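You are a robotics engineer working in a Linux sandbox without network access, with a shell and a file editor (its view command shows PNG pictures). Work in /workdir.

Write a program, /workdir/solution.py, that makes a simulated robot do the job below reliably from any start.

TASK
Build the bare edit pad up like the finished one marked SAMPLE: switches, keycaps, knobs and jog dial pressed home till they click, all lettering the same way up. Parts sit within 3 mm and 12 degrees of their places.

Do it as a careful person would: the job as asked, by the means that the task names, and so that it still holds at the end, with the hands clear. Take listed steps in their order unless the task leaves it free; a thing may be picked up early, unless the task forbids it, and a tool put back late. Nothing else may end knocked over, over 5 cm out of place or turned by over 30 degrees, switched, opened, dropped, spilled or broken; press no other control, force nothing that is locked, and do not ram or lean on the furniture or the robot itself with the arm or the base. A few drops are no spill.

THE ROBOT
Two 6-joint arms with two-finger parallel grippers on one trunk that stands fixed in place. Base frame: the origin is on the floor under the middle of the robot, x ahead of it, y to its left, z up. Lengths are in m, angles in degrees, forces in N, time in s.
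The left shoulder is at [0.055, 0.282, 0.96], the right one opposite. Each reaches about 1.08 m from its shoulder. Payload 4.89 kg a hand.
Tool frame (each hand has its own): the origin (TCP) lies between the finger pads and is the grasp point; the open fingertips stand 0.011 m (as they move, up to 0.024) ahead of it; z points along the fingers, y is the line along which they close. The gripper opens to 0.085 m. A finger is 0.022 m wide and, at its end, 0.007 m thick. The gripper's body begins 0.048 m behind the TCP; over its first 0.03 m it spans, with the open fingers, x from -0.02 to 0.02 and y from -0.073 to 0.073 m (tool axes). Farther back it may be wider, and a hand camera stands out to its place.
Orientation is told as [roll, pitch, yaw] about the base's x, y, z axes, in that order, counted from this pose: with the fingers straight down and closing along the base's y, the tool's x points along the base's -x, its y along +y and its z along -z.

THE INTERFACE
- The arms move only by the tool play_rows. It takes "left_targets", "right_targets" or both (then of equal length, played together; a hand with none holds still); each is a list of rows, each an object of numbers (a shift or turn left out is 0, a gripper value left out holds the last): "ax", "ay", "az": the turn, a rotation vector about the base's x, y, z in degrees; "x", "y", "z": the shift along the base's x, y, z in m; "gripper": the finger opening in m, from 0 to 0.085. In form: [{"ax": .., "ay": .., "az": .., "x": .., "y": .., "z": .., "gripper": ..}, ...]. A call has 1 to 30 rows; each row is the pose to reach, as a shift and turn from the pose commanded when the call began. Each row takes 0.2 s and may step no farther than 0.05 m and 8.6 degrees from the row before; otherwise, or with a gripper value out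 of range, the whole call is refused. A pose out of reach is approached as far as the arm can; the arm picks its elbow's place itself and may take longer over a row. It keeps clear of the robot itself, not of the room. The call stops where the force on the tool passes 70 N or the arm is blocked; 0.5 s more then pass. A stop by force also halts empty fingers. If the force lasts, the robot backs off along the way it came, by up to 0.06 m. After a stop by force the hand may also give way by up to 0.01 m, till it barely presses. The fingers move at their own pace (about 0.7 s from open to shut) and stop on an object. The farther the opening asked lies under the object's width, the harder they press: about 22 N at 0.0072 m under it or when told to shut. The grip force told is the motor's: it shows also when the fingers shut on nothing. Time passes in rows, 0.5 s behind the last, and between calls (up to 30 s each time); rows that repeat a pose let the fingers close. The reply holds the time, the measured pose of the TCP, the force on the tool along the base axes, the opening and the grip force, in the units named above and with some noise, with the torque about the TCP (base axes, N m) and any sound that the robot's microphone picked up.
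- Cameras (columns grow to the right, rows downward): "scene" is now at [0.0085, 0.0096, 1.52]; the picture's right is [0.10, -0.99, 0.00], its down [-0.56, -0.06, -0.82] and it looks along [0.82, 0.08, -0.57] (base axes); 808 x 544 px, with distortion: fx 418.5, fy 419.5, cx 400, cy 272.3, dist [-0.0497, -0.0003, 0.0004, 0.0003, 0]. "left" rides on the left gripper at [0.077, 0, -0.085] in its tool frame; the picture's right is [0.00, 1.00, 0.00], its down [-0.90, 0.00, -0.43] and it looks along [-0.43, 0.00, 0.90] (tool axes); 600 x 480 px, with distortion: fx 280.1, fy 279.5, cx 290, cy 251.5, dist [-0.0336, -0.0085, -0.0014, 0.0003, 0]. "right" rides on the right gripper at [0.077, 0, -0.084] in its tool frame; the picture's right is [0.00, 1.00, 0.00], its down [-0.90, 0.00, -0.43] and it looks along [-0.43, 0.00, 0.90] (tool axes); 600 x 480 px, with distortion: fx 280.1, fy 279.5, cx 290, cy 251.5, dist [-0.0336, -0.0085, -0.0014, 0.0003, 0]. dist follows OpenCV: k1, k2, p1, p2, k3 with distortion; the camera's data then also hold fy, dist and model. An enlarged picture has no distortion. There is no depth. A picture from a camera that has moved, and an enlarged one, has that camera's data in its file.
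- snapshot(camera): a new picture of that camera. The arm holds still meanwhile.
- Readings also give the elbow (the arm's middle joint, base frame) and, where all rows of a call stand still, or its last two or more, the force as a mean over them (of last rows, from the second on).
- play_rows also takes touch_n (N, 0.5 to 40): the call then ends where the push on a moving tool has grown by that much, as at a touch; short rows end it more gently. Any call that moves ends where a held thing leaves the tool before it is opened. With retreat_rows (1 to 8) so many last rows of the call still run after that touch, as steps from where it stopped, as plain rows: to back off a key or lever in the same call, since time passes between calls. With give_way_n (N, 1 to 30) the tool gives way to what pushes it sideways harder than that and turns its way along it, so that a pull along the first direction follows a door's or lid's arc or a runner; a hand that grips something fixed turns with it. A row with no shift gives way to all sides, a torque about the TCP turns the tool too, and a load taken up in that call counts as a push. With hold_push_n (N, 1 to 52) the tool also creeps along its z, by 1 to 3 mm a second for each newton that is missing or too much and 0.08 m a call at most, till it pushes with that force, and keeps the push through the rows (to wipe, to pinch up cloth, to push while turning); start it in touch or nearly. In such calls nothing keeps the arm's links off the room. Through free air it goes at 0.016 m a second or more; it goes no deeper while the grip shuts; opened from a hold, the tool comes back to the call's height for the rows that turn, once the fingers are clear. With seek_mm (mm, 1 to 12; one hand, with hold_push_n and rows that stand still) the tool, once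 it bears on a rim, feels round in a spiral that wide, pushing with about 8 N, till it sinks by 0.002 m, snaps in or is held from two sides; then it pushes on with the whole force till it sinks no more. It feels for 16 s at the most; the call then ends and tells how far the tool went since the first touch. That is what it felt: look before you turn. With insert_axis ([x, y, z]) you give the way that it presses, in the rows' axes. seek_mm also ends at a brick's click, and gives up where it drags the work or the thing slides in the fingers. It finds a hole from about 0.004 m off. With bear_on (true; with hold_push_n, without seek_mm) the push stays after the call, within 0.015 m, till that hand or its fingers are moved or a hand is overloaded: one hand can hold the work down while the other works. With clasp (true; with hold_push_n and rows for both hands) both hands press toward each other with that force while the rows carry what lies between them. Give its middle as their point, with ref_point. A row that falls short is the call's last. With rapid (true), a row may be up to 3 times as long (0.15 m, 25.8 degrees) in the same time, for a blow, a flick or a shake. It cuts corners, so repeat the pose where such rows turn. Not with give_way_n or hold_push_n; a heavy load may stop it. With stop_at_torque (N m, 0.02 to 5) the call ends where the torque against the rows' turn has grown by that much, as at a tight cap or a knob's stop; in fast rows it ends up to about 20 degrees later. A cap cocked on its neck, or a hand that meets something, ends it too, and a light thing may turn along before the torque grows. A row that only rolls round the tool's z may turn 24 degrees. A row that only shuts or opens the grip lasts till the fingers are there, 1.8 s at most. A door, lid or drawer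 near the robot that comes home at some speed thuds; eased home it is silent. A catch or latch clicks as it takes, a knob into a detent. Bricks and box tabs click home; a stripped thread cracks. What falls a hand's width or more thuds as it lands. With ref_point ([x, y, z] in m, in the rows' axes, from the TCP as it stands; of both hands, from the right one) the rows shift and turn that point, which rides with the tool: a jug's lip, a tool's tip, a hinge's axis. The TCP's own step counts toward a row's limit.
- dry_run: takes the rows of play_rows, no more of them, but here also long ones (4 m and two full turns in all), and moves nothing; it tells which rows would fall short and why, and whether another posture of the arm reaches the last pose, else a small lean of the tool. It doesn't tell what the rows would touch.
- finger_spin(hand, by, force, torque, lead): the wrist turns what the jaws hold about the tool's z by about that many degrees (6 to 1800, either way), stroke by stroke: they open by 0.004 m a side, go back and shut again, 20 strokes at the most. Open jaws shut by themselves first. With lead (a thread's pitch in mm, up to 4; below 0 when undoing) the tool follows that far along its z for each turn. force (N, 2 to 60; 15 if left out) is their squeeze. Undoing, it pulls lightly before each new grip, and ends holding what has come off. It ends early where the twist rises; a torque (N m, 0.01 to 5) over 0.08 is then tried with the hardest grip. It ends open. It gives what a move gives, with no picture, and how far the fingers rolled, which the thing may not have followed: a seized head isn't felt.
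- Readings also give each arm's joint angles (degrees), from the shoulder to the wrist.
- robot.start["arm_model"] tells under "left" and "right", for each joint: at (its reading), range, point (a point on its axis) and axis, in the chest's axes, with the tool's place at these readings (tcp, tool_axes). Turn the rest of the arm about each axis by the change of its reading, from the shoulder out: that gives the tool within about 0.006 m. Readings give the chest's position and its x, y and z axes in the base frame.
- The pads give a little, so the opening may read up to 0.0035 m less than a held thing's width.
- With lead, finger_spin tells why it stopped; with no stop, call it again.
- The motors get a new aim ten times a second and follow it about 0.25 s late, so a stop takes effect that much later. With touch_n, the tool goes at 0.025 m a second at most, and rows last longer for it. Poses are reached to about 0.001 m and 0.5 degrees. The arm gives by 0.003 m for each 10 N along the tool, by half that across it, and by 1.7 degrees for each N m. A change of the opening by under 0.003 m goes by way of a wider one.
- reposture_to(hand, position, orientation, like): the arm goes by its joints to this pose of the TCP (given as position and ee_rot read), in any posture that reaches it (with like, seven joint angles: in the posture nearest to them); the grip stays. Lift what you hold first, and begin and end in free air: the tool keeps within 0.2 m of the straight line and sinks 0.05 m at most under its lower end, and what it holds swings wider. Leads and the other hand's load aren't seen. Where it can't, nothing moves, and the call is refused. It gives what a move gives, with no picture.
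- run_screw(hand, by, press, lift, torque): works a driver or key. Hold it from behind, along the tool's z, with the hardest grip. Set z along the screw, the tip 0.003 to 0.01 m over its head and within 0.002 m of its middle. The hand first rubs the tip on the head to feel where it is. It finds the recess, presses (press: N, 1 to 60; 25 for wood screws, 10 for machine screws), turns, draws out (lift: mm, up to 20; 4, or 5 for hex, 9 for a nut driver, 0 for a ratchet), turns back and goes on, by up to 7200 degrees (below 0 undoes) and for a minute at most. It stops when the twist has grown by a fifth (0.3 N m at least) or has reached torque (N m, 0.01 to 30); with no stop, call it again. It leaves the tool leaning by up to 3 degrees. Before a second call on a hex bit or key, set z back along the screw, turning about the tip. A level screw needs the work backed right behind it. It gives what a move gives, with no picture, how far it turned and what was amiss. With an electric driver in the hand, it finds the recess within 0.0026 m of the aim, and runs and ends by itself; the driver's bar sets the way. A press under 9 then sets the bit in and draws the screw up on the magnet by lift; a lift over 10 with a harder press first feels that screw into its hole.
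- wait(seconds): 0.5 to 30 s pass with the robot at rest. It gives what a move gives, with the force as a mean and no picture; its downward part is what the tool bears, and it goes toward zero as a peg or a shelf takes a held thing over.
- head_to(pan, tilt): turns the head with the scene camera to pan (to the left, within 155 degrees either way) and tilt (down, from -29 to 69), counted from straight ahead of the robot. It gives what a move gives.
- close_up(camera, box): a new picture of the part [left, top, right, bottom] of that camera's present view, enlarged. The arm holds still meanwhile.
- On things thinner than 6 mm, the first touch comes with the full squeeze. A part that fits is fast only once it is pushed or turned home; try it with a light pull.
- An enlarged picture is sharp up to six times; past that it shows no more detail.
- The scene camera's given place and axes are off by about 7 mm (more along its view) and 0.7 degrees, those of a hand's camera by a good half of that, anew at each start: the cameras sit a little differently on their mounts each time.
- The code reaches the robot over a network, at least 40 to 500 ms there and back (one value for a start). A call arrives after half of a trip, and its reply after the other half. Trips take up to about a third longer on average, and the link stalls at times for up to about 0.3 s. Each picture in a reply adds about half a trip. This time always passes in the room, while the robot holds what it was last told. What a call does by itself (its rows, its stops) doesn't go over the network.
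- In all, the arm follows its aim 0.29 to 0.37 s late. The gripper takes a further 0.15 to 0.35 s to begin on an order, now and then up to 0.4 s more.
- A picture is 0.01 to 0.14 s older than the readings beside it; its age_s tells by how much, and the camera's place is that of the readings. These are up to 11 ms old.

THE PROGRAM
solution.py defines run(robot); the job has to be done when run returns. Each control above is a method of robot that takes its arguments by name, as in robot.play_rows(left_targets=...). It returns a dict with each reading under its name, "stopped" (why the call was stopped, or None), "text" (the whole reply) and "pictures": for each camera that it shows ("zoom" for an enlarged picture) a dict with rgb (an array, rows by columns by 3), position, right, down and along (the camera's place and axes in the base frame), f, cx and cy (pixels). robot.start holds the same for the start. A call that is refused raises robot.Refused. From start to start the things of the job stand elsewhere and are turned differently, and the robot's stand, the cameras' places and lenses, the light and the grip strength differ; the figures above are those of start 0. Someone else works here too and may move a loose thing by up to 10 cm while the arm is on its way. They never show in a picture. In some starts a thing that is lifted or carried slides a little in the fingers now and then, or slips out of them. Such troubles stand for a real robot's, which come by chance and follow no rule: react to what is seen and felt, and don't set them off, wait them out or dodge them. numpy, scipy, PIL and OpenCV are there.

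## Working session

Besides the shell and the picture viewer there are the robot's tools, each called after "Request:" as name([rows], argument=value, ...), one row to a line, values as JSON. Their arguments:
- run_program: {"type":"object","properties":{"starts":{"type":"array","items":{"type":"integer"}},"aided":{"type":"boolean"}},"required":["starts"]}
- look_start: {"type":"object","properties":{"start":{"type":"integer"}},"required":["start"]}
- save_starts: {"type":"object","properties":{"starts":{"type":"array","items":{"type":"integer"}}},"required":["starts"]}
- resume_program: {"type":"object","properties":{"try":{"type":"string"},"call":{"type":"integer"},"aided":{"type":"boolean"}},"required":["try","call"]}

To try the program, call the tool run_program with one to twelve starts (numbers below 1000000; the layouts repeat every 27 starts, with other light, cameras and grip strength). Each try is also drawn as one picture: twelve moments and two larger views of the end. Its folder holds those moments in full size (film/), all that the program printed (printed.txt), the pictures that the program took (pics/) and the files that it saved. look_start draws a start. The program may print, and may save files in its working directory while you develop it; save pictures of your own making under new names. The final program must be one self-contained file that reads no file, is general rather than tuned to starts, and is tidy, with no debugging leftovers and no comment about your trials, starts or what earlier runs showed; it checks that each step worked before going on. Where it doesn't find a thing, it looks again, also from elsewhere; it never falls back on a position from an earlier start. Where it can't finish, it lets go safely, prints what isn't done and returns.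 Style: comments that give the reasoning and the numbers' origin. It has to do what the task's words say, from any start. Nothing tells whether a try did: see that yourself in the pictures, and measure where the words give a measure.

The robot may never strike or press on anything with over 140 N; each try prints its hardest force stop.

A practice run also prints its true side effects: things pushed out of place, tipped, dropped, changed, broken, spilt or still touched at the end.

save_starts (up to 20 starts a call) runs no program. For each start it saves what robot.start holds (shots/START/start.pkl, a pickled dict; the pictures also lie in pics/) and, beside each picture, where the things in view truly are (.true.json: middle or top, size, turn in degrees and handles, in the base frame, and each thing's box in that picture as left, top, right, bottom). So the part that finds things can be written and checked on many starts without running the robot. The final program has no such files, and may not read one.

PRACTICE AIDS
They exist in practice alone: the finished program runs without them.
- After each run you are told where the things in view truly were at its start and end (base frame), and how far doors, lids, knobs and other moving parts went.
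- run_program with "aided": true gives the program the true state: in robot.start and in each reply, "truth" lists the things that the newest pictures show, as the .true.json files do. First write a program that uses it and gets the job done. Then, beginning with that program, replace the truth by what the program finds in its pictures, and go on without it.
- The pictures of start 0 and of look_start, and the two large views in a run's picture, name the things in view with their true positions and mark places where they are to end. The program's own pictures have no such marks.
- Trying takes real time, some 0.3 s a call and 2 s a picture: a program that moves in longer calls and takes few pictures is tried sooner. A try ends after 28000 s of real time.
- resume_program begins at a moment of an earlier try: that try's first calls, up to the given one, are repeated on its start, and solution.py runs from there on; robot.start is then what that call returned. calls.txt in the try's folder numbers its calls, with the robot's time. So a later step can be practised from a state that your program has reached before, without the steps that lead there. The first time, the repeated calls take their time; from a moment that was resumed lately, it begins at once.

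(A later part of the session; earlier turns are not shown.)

View /workdir/pics/a.png

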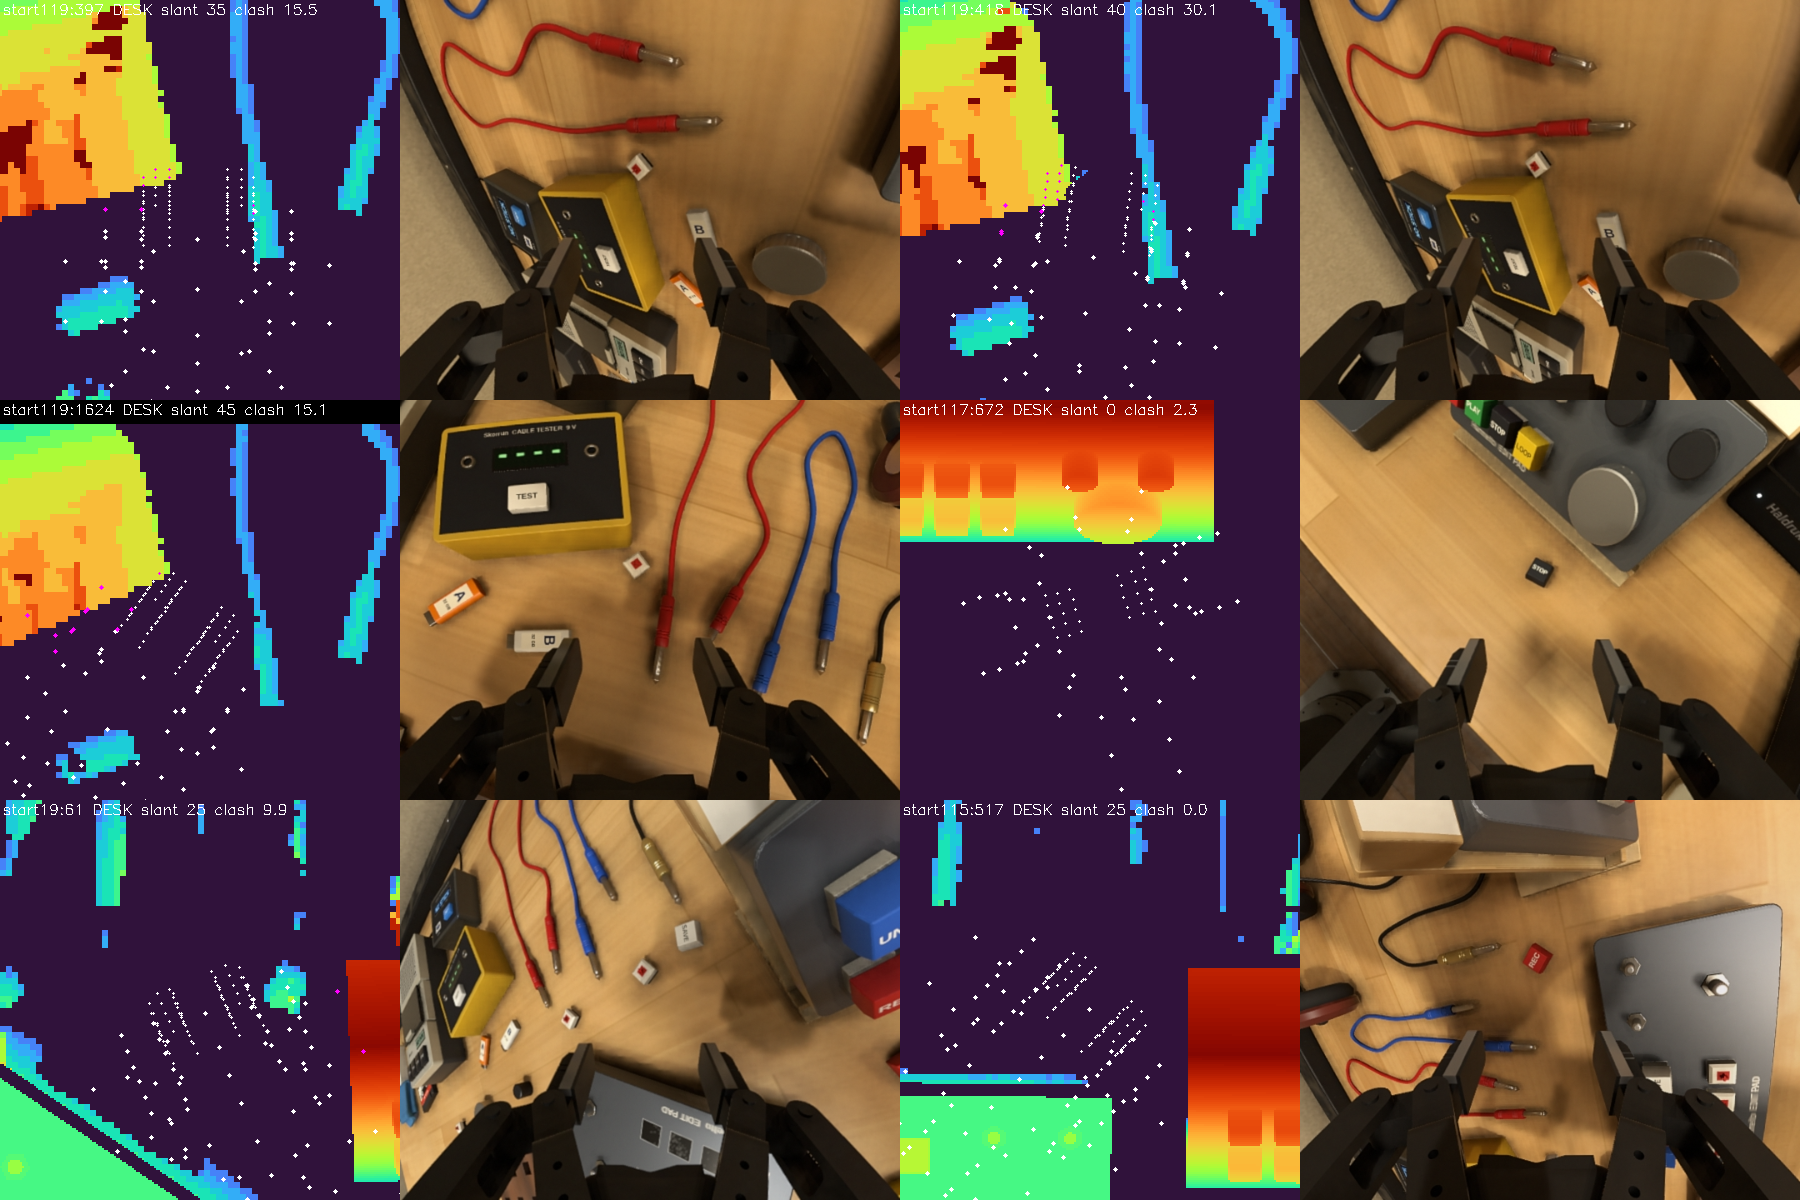

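```bash
cd /workdir && wc -l src/*.py && cat src/j_plan.py
```

```text
    90 src/a_geometry.py
   105 src/b_shapes.py
    88 src/bb_kit.py
   125 src/c_view.py
   124 src/d_fit.py
   104 src/e_pad.py
   106 src/f_sample.py
   119 src/g_parts.py
   127 src/h_desk.py
   225 src/i_arm.py
   275 src/j_plan.py
   284 src/k_job.py
   294 src/l_build.py
  2066 total
# ----------------------------------------------------------------------------
# Choosing grasps, and places to look from. Costs have no unit; as a yardstick,
# setting a part down to grasp it anew costs DETOUR.
# ----------------------------------------------------------------------------

DETOUR, HOPELESS = 3.0, 100.0
HOVER = 35 * MM       # from here the camera sees past the fingers what lies under them
OPENING = 7 * MM      # the fingers open by this much more than the part is wide
TIP_CLEARANCE = 1.5 * MM


def clash(arm, relief, poses, gap, margin=0.0):
    """A cost for how far the hand would reach into things at each pose. It is soft,
    because the relief is only a limit to what may be there."""
    fingers, rest = (points @ np.swapaxes(poses[..., :3, :3], -1, -2) + poses[..., None, :3, 3]
                     for points in hand_points(gap))
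    # A near miss counts for about a third of a hit.
    tips = sum(weight * ramp(relief.depths(fingers, widening) + margin, 0, 5 * MM)
               for widening, weight in ((0, 80), (2, 30)))
    bulk = sum(weight * ramp(relief.depths(rest, widening) + margin, -8 * MM, 25 * MM)
               for widening, weight in ((2, 6), (10, 3)))
    wrist = 30 * ramp(relief.depths(arm.wrist_points(poses), 10) + margin, -15 * MM, 15 * MM)
    return tips.mean(-1) + bulk.max(-1) + 6 * bulk.mean(-1) + wrist.max(-1) + 6 * wrist.mean(-1)


def working_cost(arm, relief, poses, width):
    """The cost of coming straight down to each pose to grip or let go of a part."""
    cost = arm.effort(poses) + arm.effort(pose_of(UP * (HOVER + 5 * MM)) @ poses)
    possible = np.isfinite(cost)
    cost[possible] += clash(arm, relief, poses[possible], width + OPENING)
    return cost


def within_finger(points, tip, axes):
    """How far points lie inside the outline of a finger's pad."""
    across, _, behind = ((tip - points) @ axes).T
    return np.minimum(behind, FINGER_HALF_WIDTH - abs(across))


def finger_holds(kind, lean, clearances, shifts):
    """(cost, tool's pose in the part's frame) for a hand that leans about the line
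    along which it closes, with the fingers off the middle by each shift (mm). They cover
    as much of the flank as they can, yet keep each (tilt of the part, ground clearance)."""
    axes = turn(Y * lean) @ DOWNWARD
    across, _, ahead = axes.T
    half, foot, top = kind.flank
    flank = lattice(np.linspace(-half, half, 13), [0], np.linspace(foot, top, 9)) * MM
    grounds = [(turn(Y * tilt)[2], clearance) for tilt, clearance in clearances]
    for shift in shifts:
        tip = flank.mean(0) + shift * MM * across
        spares = [(tip @ up - FINGER_HALF_WIDTH * abs(across @ up)
                   - (kind.shape.corners @ up).min() - clearance) / -(ahead @ up)
                  for up, clearance in grounds]
        tip = tip + min(*spares, 12 * MM) * ahead
        cover = ramp(within_finger(flank, tip, axes), 0, 1 * MM).mean()
        if cover > 0.1:
            yield (np.interp(cover, [0.1, 0.55], [9, 0]) + (shift / 6) ** 2,
                   pose_of(tip - fingertip(kind.width) * ahead, axes))


@dataclass
class Grasp:
    cost: float                # of the hold itself, and the least that is to come after it
    arm: Arm
    hold: np.ndarray           # the tool's pose in the part's frame
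    lying: np.ndarray = None   # how the part is to lie on a spot; None if it goes to its seat
    outlook: np.ndarray = 0.0  # for each spot, the added cost of going on from there


@dataclass
class Drag:
    """The shut fingertips bear on a part and draw it out of a tight or distant place."""
    arm: Arm
    hold: np.ndarray           # the tool's pose in the part's frame
    way: np.ndarray


def seat_poses(pad, seat):
    return np.array([pad @ pose_of(seat.foot, turn(UP * angle))
                     for angle in range(0, 360, seat.kind.symmetry)])


def best_target(kind, grasp, relief, targets, start):
    """The tool's pose that puts a held part into the cheapest of its possible poses; gives
    (cost, pose). Rolling the wrist from the tool's pose `start` only breaks ties."""
    poses = targets @ grasp.hold
    costs = (working_cost(grasp.arm, relief, poses, kind.width) + grasp.outlook
             + grasp.arm.rolling(poses, start) / 500 + 2 * norm((poses - start)[:, :3, 3]))
    return costs.min(), poses[costs.argmin()]


class GraspPlanner:
    """Finds the grasp that brings a part to its seat, or else to one of the `spots`
    (level poses on the desk), where it can be grasped better. `failed` are poses of
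    the tool at which getting hold of a part has gone wrong."""

    def __init__(self, arms, relief, kind, spots, failed):
        self.arms, self.relief, self.kind = arms, relief, kind
        self.spots, self.failed = spots, failed

    def choose(self, pose, targets):
        """A Grasp or a Drag for the part at `pose`; `targets` are its poses in the seat."""
        seating = self.seating(targets)
        options = seating if tilt_of(pose) < UPRIGHT else []
        if seating and len(self.spots):
            upright = self.outlook(seating, np.eye(4))
            options = options + self.righting(pose, upright)
            if tilt_of(pose) > 120:  # turning it over may take two grasps
                side = self.kind.shape.resting(turn(Y * 90))
                options += self.turning(pose, 100, self.outlook(self.righting(side, upright), side))
        options.sort(key=lambda grasp: grasp.cost)
        plans = [self.cheapest(options, pose)]
        if options and plans[0][0] > options[0].cost + 2 * DETOUR:
            plans += self.dragging(options, pose)
        cost, plan = min(plans, key=lambda pair: pair[0])
        if not np.isfinite(cost):
            raise Mishap("it is out of reach")
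        return plan

    def seating(self, targets):
        """The ways to hold a part that can press it home."""
        kind, options = self.kind, []
        # A switch sinks into the pad, and the fingers must stay above that.
        clearance = max(TIP_CLEARANCE, 1.2 * MM - kind.home)
        spins = np.array([spun(np.eye(4), angle) for angle in range(0, 360, kind.grip_step)])
        for lean, arm in itertools.product(range(-36, 37, 3), self.arms):
            for cost, hold in finger_holds(kind, lean, [(0, clearance)], range(-4, 5, 2)):
                costs = working_cost(arm, self.relief, targets[0] @ spins @ hold, kind.width)
                if kind.symmetry == kind.grip_step:
                    costs[:] = costs.min()
                costs += cost + (lean / kind.easy_lean) ** 2
                options += [Grasp(each, arm, spin @ hold, kind.width)
                            for each, spin in zip(costs, spins) if np.isfinite(each)]
        return options

    def outlook(self, options, lying):
        """For each spot, the cost of going on by one of the options if the part lay there."""
        costs = [np.full(len(self.spots), HOPELESS)]
        for arm in self.arms:
            for grasp in sorted((g for g in options if g.arm is arm), key=lambda g: g.cost)[:16]:
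                poses = self.spots @ lying @ grasp.hold
                costs.append(grasp.cost + working_cost(arm, self.relief, poses, self.kind.width))
        return np.min(costs, axis=0)

    def righting(self, pose, outlook):
        """The ways to set a part down upright, or so nearly that it settles on its foot."""
        return [grasp for share in (0, 0.5, 1)
                for grasp in self.turning(pose, share * self.kind.settling, outlook + 2 * share)]

    def turning(self, pose, final_tilt, outlook):
        """The ways to turn a part about the line between the fingers and set it down."""
        kind, options = self.kind, []
        least, outlook = outlook.min(), outlook - outlook.min()
        for angle, slant in itertools.product(range(0, 360, max(kind.grip_step, 30)),
                                              range(-60, 61, 5)):
            frame = spun(np.eye(4), angle)
            up = (pose @ frame)[2, :3]
            tilt = np.degrees(np.arctan2(-up[0], up[2]))
            left, lean = np.copysign(final_tilt, tilt), slant - tilt
            if abs(lean + left) > 60 or abs(up[1]) > 0.7 or (left and abs(left) > abs(tilt) - 20):
                continue
            axes = turn(frame[:3, 1] * left)
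            if final_tilt > 45:  # the outlook holds for a part whose top points along the spot's x
                axes = turn(-UP * heading(axes[:, 2])) @ axes
            lying = kind.shape.resting(axes)
            # The fingers may end a little under the part, which then has that far to fall.
            clearances = [(tilt, TIP_CLEARANCE), (left, -2 * MM)]
            for cost, hold in finger_holds(kind, lean, clearances, range(-8, 9, 2)):
                fingers = apply(lying @ frame @ hold, hand_points(kind.width)[0])
                fall = max(TIP_CLEARANCE - fingers[:, 2].min(), 0)
                cost += (DETOUR + least + fall / (4 * MM) + (up[1] / 0.15) ** 2
                         + (slant ** 2 + (lean + left) ** 2) / 40 ** 2)
                options += [Grasp(cost, arm, frame @ hold, kind.width, outlook=outlook,
                                  lying=shifted(lying, UP * fall)) for arm in self.arms]
        return options

    def repetition(self, poses):
        """A cost for coming down in a way that has already failed."""
        costs = np.zeros(len(poses))
        for tool in self.failed:
            apart = norm((poses - tool) @ [0, 0, fingertip(0), 1])
            _, closing, ahead = abs((poses * tool)[:, :3, :3].sum(1)).T
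            costs += 12 * ramp(apart, 20 * MM, 0) * ramp(closing, 0.8, 1) * ramp(ahead, 0.7, 1)
        return costs

    def gripping(self, options, pose):
        """Each option's cost, together with that of gripping the part at `pose`."""
        starts = pose @ np.reshape([grasp.hold for grasp in options], (-1, 4, 4))
        costs = self.repetition(starts) + [grasp.cost for grasp in options]
        for arm in self.arms:
            these = np.array([grasp.arm is arm for grasp in options], bool)
            costs[these] += (working_cost(arm, self.relief, starts[these], self.kind.width)
                             + norm((starts[these] - arm.aim)[:, :3, 3])
                             + abs(arm.posture(starts[these])[1]) / 1000)
        return costs

    def cheapest(self, options, pose):
        """The best option, with the cost of setting the part down; gives (cost, grasp)."""
        costs, best = self.gripping(options, pose), (np.inf, None)
        for number in np.argsort(costs):
            cost, grasp = costs[number], options[number]
            if cost >= best[0]:
                break
            if grasp.lying is not None:
                cost += best_target(self.kind, grasp, self.relief, self.spots @ grasp.lying,
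                                    pose @ grasp.hold)[0]
            if cost < best[0]:
                best = cost, grasp
        return best

    def dragging(self, options, pose):
        """(cost, Drag) for straight ways, each with the cost of the grasp at its end."""
        corners = apply(pose, self.kind.shape.corners)
        top = corners[corners[:, 2] > corners[:, 2].max() - 0.8 * MM].mean(0)
        sequels = options[:100] + options[100::len(options) // 300 + 1]
        bearings = [(arm, *pressing_pose(arm, self.relief, top, 30, self.repetition))
                    for arm in self.arms]
        for angle, length in lattice(range(0, 360, 30), (15, 30, 55)):
            way = turn(UP * angle) @ X * length * MM
            stations = np.linspace(0, way, 6)[1:]
            blocked = ramp(self.relief.depths(corners + stations[:, None]), 2 * MM, 8 * MM)
            onward = (min(self.gripping(sequels, shifted(pose, way)).min(), HOPELESS)
                      + 60 * blocked.mean(1).max() + length / 40 + 2 * DETOUR)
            if self.relief.inland(top + way) > 20 * MM:
                for arm, cost, tool in bearings:
                    poses = np.array([shifted(tool, station) for station in stations])
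                    cost += (arm.effort(poses) + clash(arm, self.relief, poses, 0)).max()
                    yield cost + onward, Drag(arm, inverse(pose) @ tool, way)


def poses_of(places, axes):
    poses = np.tile(np.eye(4), (len(axes), 1, 1))
    poses[:, :3, :3], poses[:, :3, 3] = axes, places
    return poses


def pressing_pose(arm, relief, point, easy_lean=10, extra_cost=lambda poses: 0):
    """The best pose for the shut fingertips to bear on a point; gives (cost, pose).
    Where the hand has to lean, they bear with their lower edge."""
    yaws, leans = lattice(range(0, 360, 15), range(-45, 46, 5)).T
    axes = turn(np.outer(yaws, UP)) @ turn(np.outer(leans, Y)) @ DOWNWARD
    edge = -np.sign(leans)[:, None] * (FINGER_HALF_WIDTH - 1 * MM)
    poses = poses_of(point - edge * axes[..., 0] - fingertip(0) * axes[..., 2], axes)
    costs = (arm.effort(poses) + arm.effort(pose_of(UP * HOVER) @ poses) + (leans / easy_lean) ** 2
             + clash(arm, relief, poses, 0, margin=-1 * MM) + arm.rolling(poses, arm.aim) / 300
             + extra_cost(poses))
    return costs.min(), poses[costs.argmin()]


def viewpoint(arm, relief, point, distance, other_eyes=(), wish=None):
    """A pose from which the hand's camera sees a point well above the fingers, from
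    another side than `other_eyes`; gives (cost, pose). `wish` is a yaw and lean to
    keep near; without it the view is as steep, and the turn as small, as may be."""
    outward = unit((point - arm.base) * [1, 1, 0])
    camera = arm.camera.mount[:3, 3]
    sight = unit(np.array([-0.28, 0, 1]))  # in the tool's frame; the fingers begin at -0.55
    yaws, leans, swings, farther = lattice(range(-150, 151, 25), range(-10, 51, 10),
                                           (-15, 0, 15), (1, 1.2, 1.45, 1.8)).T
    axes = (turn(np.outer(leans, np.cross(outward, UP)) + np.outer(swings, outward))
            @ turn(np.outer(yaws + heading(outward), UP)) @ DOWNWARD)
    rays = axes @ sight
    poses = poses_of(point - rays * (distance * farther)[:, None] - axes @ camera, axes)
    costs = arm.effort(poses) + clash(arm, relief, poses, 0.06, margin=20 * MM) + 3 * (farther - 1)
    on_ray = point - rays[:, None] * np.arange(0.04, 0.16, 0.01)[:, None]
    costs += 3 * (relief.depths(on_ray) > 0).any(1)
    if wish:
        costs += ((yaws - wish[0]) / 40) ** 2 + ((leans - wish[1]) / 20) ** 2 + (swings / 20) ** 2
    else:
        costs += (6 * (1 + rays[:, 2]) + arm.rolling(poses, arm.aim) / 150
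                  + (leans ** 2 + swings ** 2) / 50 ** 2)
    for eye in other_eyes:
        costs += 4 * ramp(norm(rays - unit(point - eye)), 0.45, 0.1)
    return costs.min(), poses[costs.argmin()]
```

```bash
cd /workdir && cat src/l_build.py
```

```text
# ----------------------------------------------------------------------------
# Building up the pad
# ----------------------------------------------------------------------------

class Builder:
    FEEL = 5         # N; a touch that ends a move toward the desk or the pad
    PRESS = 12       # N; the parts click at 5 to 8, and round ones slide in the fingers from 15
    HOME = 1.3 * MM  # a part that hasn't clicked rests 2.3 mm or more over its home

    def __init__(self, bench):
        self.bench = bench
        self.kind = self.grasp = None  # what the working hand holds, and how
        self.failures = []             # poses of the tool at which no part came up

    @property
    def arm(self):
        return self.bench.arm

    @property
    def held(self):
        return self.arm.tool @ inverse(self.grasp.hold)

    @property
    def load(self):
        return apply(inverse(self.grasp.hold), self.kind.shape.corners) if self.kind else NO_LOAD

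    def build(self):
        """Goes round the seats till all are filled or two rounds have brought nothing.
        A part that was hemmed in may be free once its neighbours have been fitted."""
        seats, filled = self.bench.seats, [0]
        while filled[-1] < len(seats) and (len(filled) < 3 or filled[-1] > max(filled[:-2])):
            for seat in seats:
                if not seat.done and (seat.under is None or seat.under.done):
                    self.fill(seat, [apply(self.bench.pad, seat.place)] if filled[1:] else [])
            with suppress(Mishap):
                self.review()
            filled.append(sum(seat.done for seat in seats))

    def review(self):
        """Looks at every part on top once more: a finger may have dislodged it since."""
        bench = self.bench
        covered = [seat.under for seat in bench.seats if seat.done]
        bench.look_at(bench.pad[:3, 3])
        bench.seek_pad()
        for seat in bench.seats:
            if seat.done and seat not in covered:
                bench.look_at(apply(bench.pad, seat.foot))
                seat.done = self.is_home(seat, clicked=True)

    def fill(self, seat, hints):
        """Gets a part into its seat. `hints` are places to look for it first."""
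        bench, kind = self.bench, seat.kind
        patience = len(self.failures) + 5
        for _ in range(10):
            if seat.done or len(self.failures) >= patience:
                return
            pose = bench.find(kind, hints)
            if pose is None:
                return
            hints = [apply(pose, kind.shape.middle)]
            try:
                # Out of a seat comes nothing but a keycap that sits the wrong way round.
                there = bench.seat_at(kind, pose)
                if there:
                    there.done = self.is_home(there, clicked=False)
                    if there.done or kind.lettering is None:
                        continue
                spots = bench.desk.free_spots(kind, bench.pad[:3, 3] - 0.1 * X)
                planner = GraspPlanner(bench.arms, bench.relief([(kind.shape, pose)]), kind,
                                       spots, self.failures)
                plan = planner.choose(pose, seat_poses(bench.pad, seat))
                if isinstance(plan, Drag):
                    self.drag(kind, pose, plan)
                    hints.insert(0, hints[0] + plan.way)
                    continue
                self.pick(kind, pose, plan)
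                if plan.lying is None:
                    hints = [apply(bench.pad, seat.place)]  # a stray part may block the seat
                    seat.done = self.insert(seat)
                else:
                    hints = [self.set_down(spots @ plan.lying)]
            except Mishap as mishap:
                print("%s: %s; trying again" % (kind.name, mishap))
                hints += self.let_go()

    def approach(self, kind, pose, plan, gap):
        """Brings the hand over a part and makes sure that it is still there; gives the
        tool's pose at the part. That counts as a failure until it has worked."""
        arm, shape = plan.arm, kind.shape
        self.bench.use(arm)
        self.failures.append(pose @ plan.hold)
        self.bench.travel(shifted(pose @ plan.hold, UP * HOVER), gap)
        view = arm.camera.close_up(apply(pose, shape.middle), 0.04 + kind.width)
        if view.shows(edge_pixels(view, shape, pose)[1]).mean() > 0.5:
            pose = refine([view], shape, pose, reach=1.5 * MM)
            if agreement(view, shape, pose) < 0.45:
                raise Mishap("it is no longer where it was")
        return pose @ plan.hold

    def descend(self, goal):
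        """Comes down by feel. Friction alone leaves the arm up to 4 mm short."""
        touched = self.arm.move(goal, touch_n=self.FEEL)["stopped"]
        if (self.arm.tool - goal)[2, 3] > (2 if touched else 7) * MM:
            raise Mishap("the hand was stopped on its way down")
        self.arm.settle(goal)

    def bear_on(self, goal, start, force):
        """Lowers the fingertips from `start` above a pose till they push with the force;
        gives their height over it. The arm gives by up to 0.7 mm for each newton."""
        heights = np.arange(start - 2 * MM, -(3 + 0.7 * force) * MM, -2 * MM)
        self.arm.play([shifted(goal, UP * height) for height in heights], touch_n=force)
        return (self.arm.tool - goal)[2, 3]

    def drag(self, kind, pose, plan):
        arm, goal = plan.arm, self.approach(kind, pose, plan, 0)
        self.descend(shifted(goal, UP * 6 * MM))
        if self.bear_on(goal, 6 * MM, self.DRAG) > 3 * MM:
            raise Mishap("the fingertips don't reach it")
        shares = np.linspace(-0.15, 1, 24).clip(0)
        arm.push([shifted(arm.aim, plan.way * share) for share in shares], self.DRAG)
        arm.rise(HOVER)

    def pick(self, kind, pose, grasp):
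        arm, goal = grasp.arm, self.approach(kind, pose, grasp, kind.width + OPENING)
        height = np.ptp(apply(pose, kind.shape.corners)[:, 2])
        self.descend(shifted(goal, UP * min(height, HOVER)))
        self.descend(goal)
        arm.set_gap(0)
        # The fingers centre the part between them; across them it stays where it was.
        miss = (inverse(goal) @ arm.tool)[:3, 3]
        self.kind, self.grasp = kind, replace(grasp, hold=grasp.hold @ pose_of(miss * [1, 0, 1]))
        if not self.grips():
            self.release()
            raise Mishap("the fingers didn't close on its sides")
        arm.rise(HOVER)
        if not self.grips():
            raise Mishap("it slipped as it was lifted")
        self.failures.pop()

    def grips(self):
        """The pads give, so the opening may read 3.5 mm less than the part is wide."""
        return -3.5 * MM < self.arm.gap - self.kind.width < 2 * MM

    def check_hold(self, view):
        """Takes a small shift of the part in the fingers into account. One picture
        can't tell a shift across the fingers from one along them, so after a larger
        one the part has to be gripped anew."""
        if not self.grips():
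            raise Mishap("it has slipped")
        shape = self.kind.shape
        starts = self.held, search([view], shape, [self.held], 9 * MM, 0.7 * MM)[0][1]
        score, pose = best_of((agreement(view, shape, pose), pose) for pose in
                              (refine([view], shape, start, turns=()) for start in starts))
        if score > agreement(view, shape, self.held) + 0.15:
            if norm((pose - self.held)[:3, 3]) > 2 * MM:
                raise Mishap("it has slid in the fingers")
            self.grasp.hold = inverse(pose) @ self.arm.tool

    def placing_pose(self, targets):
        return best_target(self.kind, self.grasp, self.bench.relief(), targets, self.arm.aim)

    def hover(self, cost, goal):
        if not np.isfinite(cost):
            raise Mishap("its place is out of reach")
        self.bench.travel(shifted(goal, UP * HOVER), load=self.load)

    def hover_over_pad(self, plan):
        """Brings the hand over the pose that `plan` gives, and plans again if the pad
        has moved meanwhile. Gives that pose in the pad's frame."""
        bench = self.bench
        for _ in range(3):
            cost, goal = plan()
            on_pad = inverse(bench.pad) @ goal
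            self.hover(cost, goal)
            bench.seek_pad(self.load)
            if np.allclose(bench.pad @ on_pad, goal, atol=[0.05, 0.05, 0.05, 3 * MM]):
                return on_pad
        raise Mishap("the pad doesn't stay in its place")

    def come_close(self, goal, kind):
        """Lowers the hand till the part would be just clear of its socket or shaft."""
        self.descend(shifted(goal, UP * (kind.stroke + 3 * MM)))

    def insert(self, seat):
        """Presses the held part into its seat; tells whether it is home."""
        bench, arm, kind = self.bench, self.arm, seat.kind
        on_pad = self.hover_over_pad(lambda: self.placing_pose(seat_poses(bench.pad, seat)))
        self.come_close(bench.pad @ on_pad, kind)
        part_on_pad = on_pad @ inverse(self.grasp.hold)
        # Part and pad in one picture: what error the camera still has cancels out.
        view = arm.camera.close_up(apply(bench.pad, seat.foot) + 25 * MM * arm.tool[:3, 0], 0.13)
        self.check_hold(view)
        view.hide(apply(arm.tool, self.load))
        if not bench.follow_pad(view, reach=3 * MM, needed=0.5):
            raise Mishap("the pad has moved")
        goal = bench.pad @ part_on_pad @ self.grasp.hold
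        self.come_close(goal, kind)
        clicked = self.press()
        deep = (arm.tool - goal)[2, 3] < self.HOME
        if not (clicked or deep or self.is_stuck()):
            raise Mishap("it doesn't go in")
        self.release()
        return self.is_home(seat, clicked=clicked and deep)

    def press(self):
        """Feels the held part into its seat and presses it; tells whether it clicked."""
        return "snap" in self.arm.push([self.arm.aim] * 10, self.PRESS, seek_mm=4)["text"]

    def is_stuck(self):
        """A light pull, too short to lift the pad by more than a hair."""
        arm, start = self.arm, self.arm.aim
        reply = arm.play([shifted(start, UP * 3 * MM)] * 4)
        stuck = reply[arm.side + "_force"][2] < -2.5
        if stuck:
            arm.move(start)
        return stuck

    def is_home(self, seat, clicked):
        """A part that clicked and shows in its place is home. The microphone can miss a
        click, and a picture can be unclear: then the fingertips decide."""
        kind, home = seat.kind, self.bench.pad @ pose_of(seat.foot)
        view = self.arm.camera.close_up(apply(home, kind.shape.middle), 0.04 + kind.width)
        _, start = search([view], kind.shape, [home], 3 * MM, 0.7 * MM)[0]
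        quality, _, pose = best_of(judged([view], kind, refine([view], kind.shape, each))
                                   for each in (home, start))
        if quality > FAIR_FIT:
            if kind.lettering is not None and angle_between(pose[:3, 0], home[:3, 0]) > 45:
                return False
            if clicked and norm((pose - home)[:3, 3]) < 2.5 * MM:
                return True
        return self.push_home(seat)

    def push_home(self, seat):
        """Presses on the part with the shut fingertips; tells whether its top is then
        as high as it should be."""
        bench, arm, kind = self.bench, self.arm, seat.kind
        top = seat.foot + 2 * kind.shape.middle
        arm.set_gap(0)
        on_pad = self.hover_over_pad(
            lambda: pressing_pose(arm, bench.relief(), apply(bench.pad, top)))
        goal = bench.pad @ on_pad
        self.come_close(goal, kind)
        height = self.bear_on(goal, kind.stroke + 3 * MM, self.PRESS)
        arm.rise(HOVER)
        return abs(height) < self.HOME

    def set_down(self, targets):
        """Gives the place where the part now lies."""
        cost, goal = self.placing_pose(targets)
        self.hover(cost, goal)
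        self.arm.move(shifted(goal, -UP * MM), touch_n=self.FEEL)
        return self.release()

    def release(self):
        """Opens the fingers just enough and lifts them off; gives the part's place."""
        place = apply(self.held, self.kind.shape.middle)
        self.arm.set_gap(min(max(self.kind.width, self.arm.gap) + OPENING, 0.085))
        self.kind = self.grasp = None
        self.arm.rise(HOVER)
        return place

    def let_go(self):
        """After a mishap: gets the hand clear, and puts what it still holds on the desk.
        Gives the places where that part is likely to be."""
        arm, kind = self.arm, self.kind
        if arm:
            arm.rise(HOVER)
        if not kind:
            return []
        self.grasp.outlook = 0.0
        spots = self.bench.desk.free_spots(kind, self.held[:3, 3])
        for _ in range(2):
            if arm.gap > 4 * MM and len(spots):
                with suppress(Mishap):
                    return [self.set_down(spots @ kind.shape.resting(self.held[:3, :3]))]
        if arm.gap > 4 * MM:  # no free spot can be reached: down onto what lies beneath
            arm.move(shifted(arm.aim, UP * (self.bench.desk.height - self.held[2, 3])),
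                     touch_n=self.FEEL)
        return [self.release()]


def run(robot):
    bench = Bench(robot)
    builder = Builder(bench)
    try:
        bench.get_bearings()
        builder.build()
    except (Mishap, robot.Refused) as trouble:
        print("Stopped:", trouble)
    with suppress(Mishap):
        builder.let_go()
        bench.use(None)
    missing = [seat.kind.name for seat in bench.seats if not seat.done]
    print("Not done: " + ", ".join(missing) if missing else "The pad is built up.")
```

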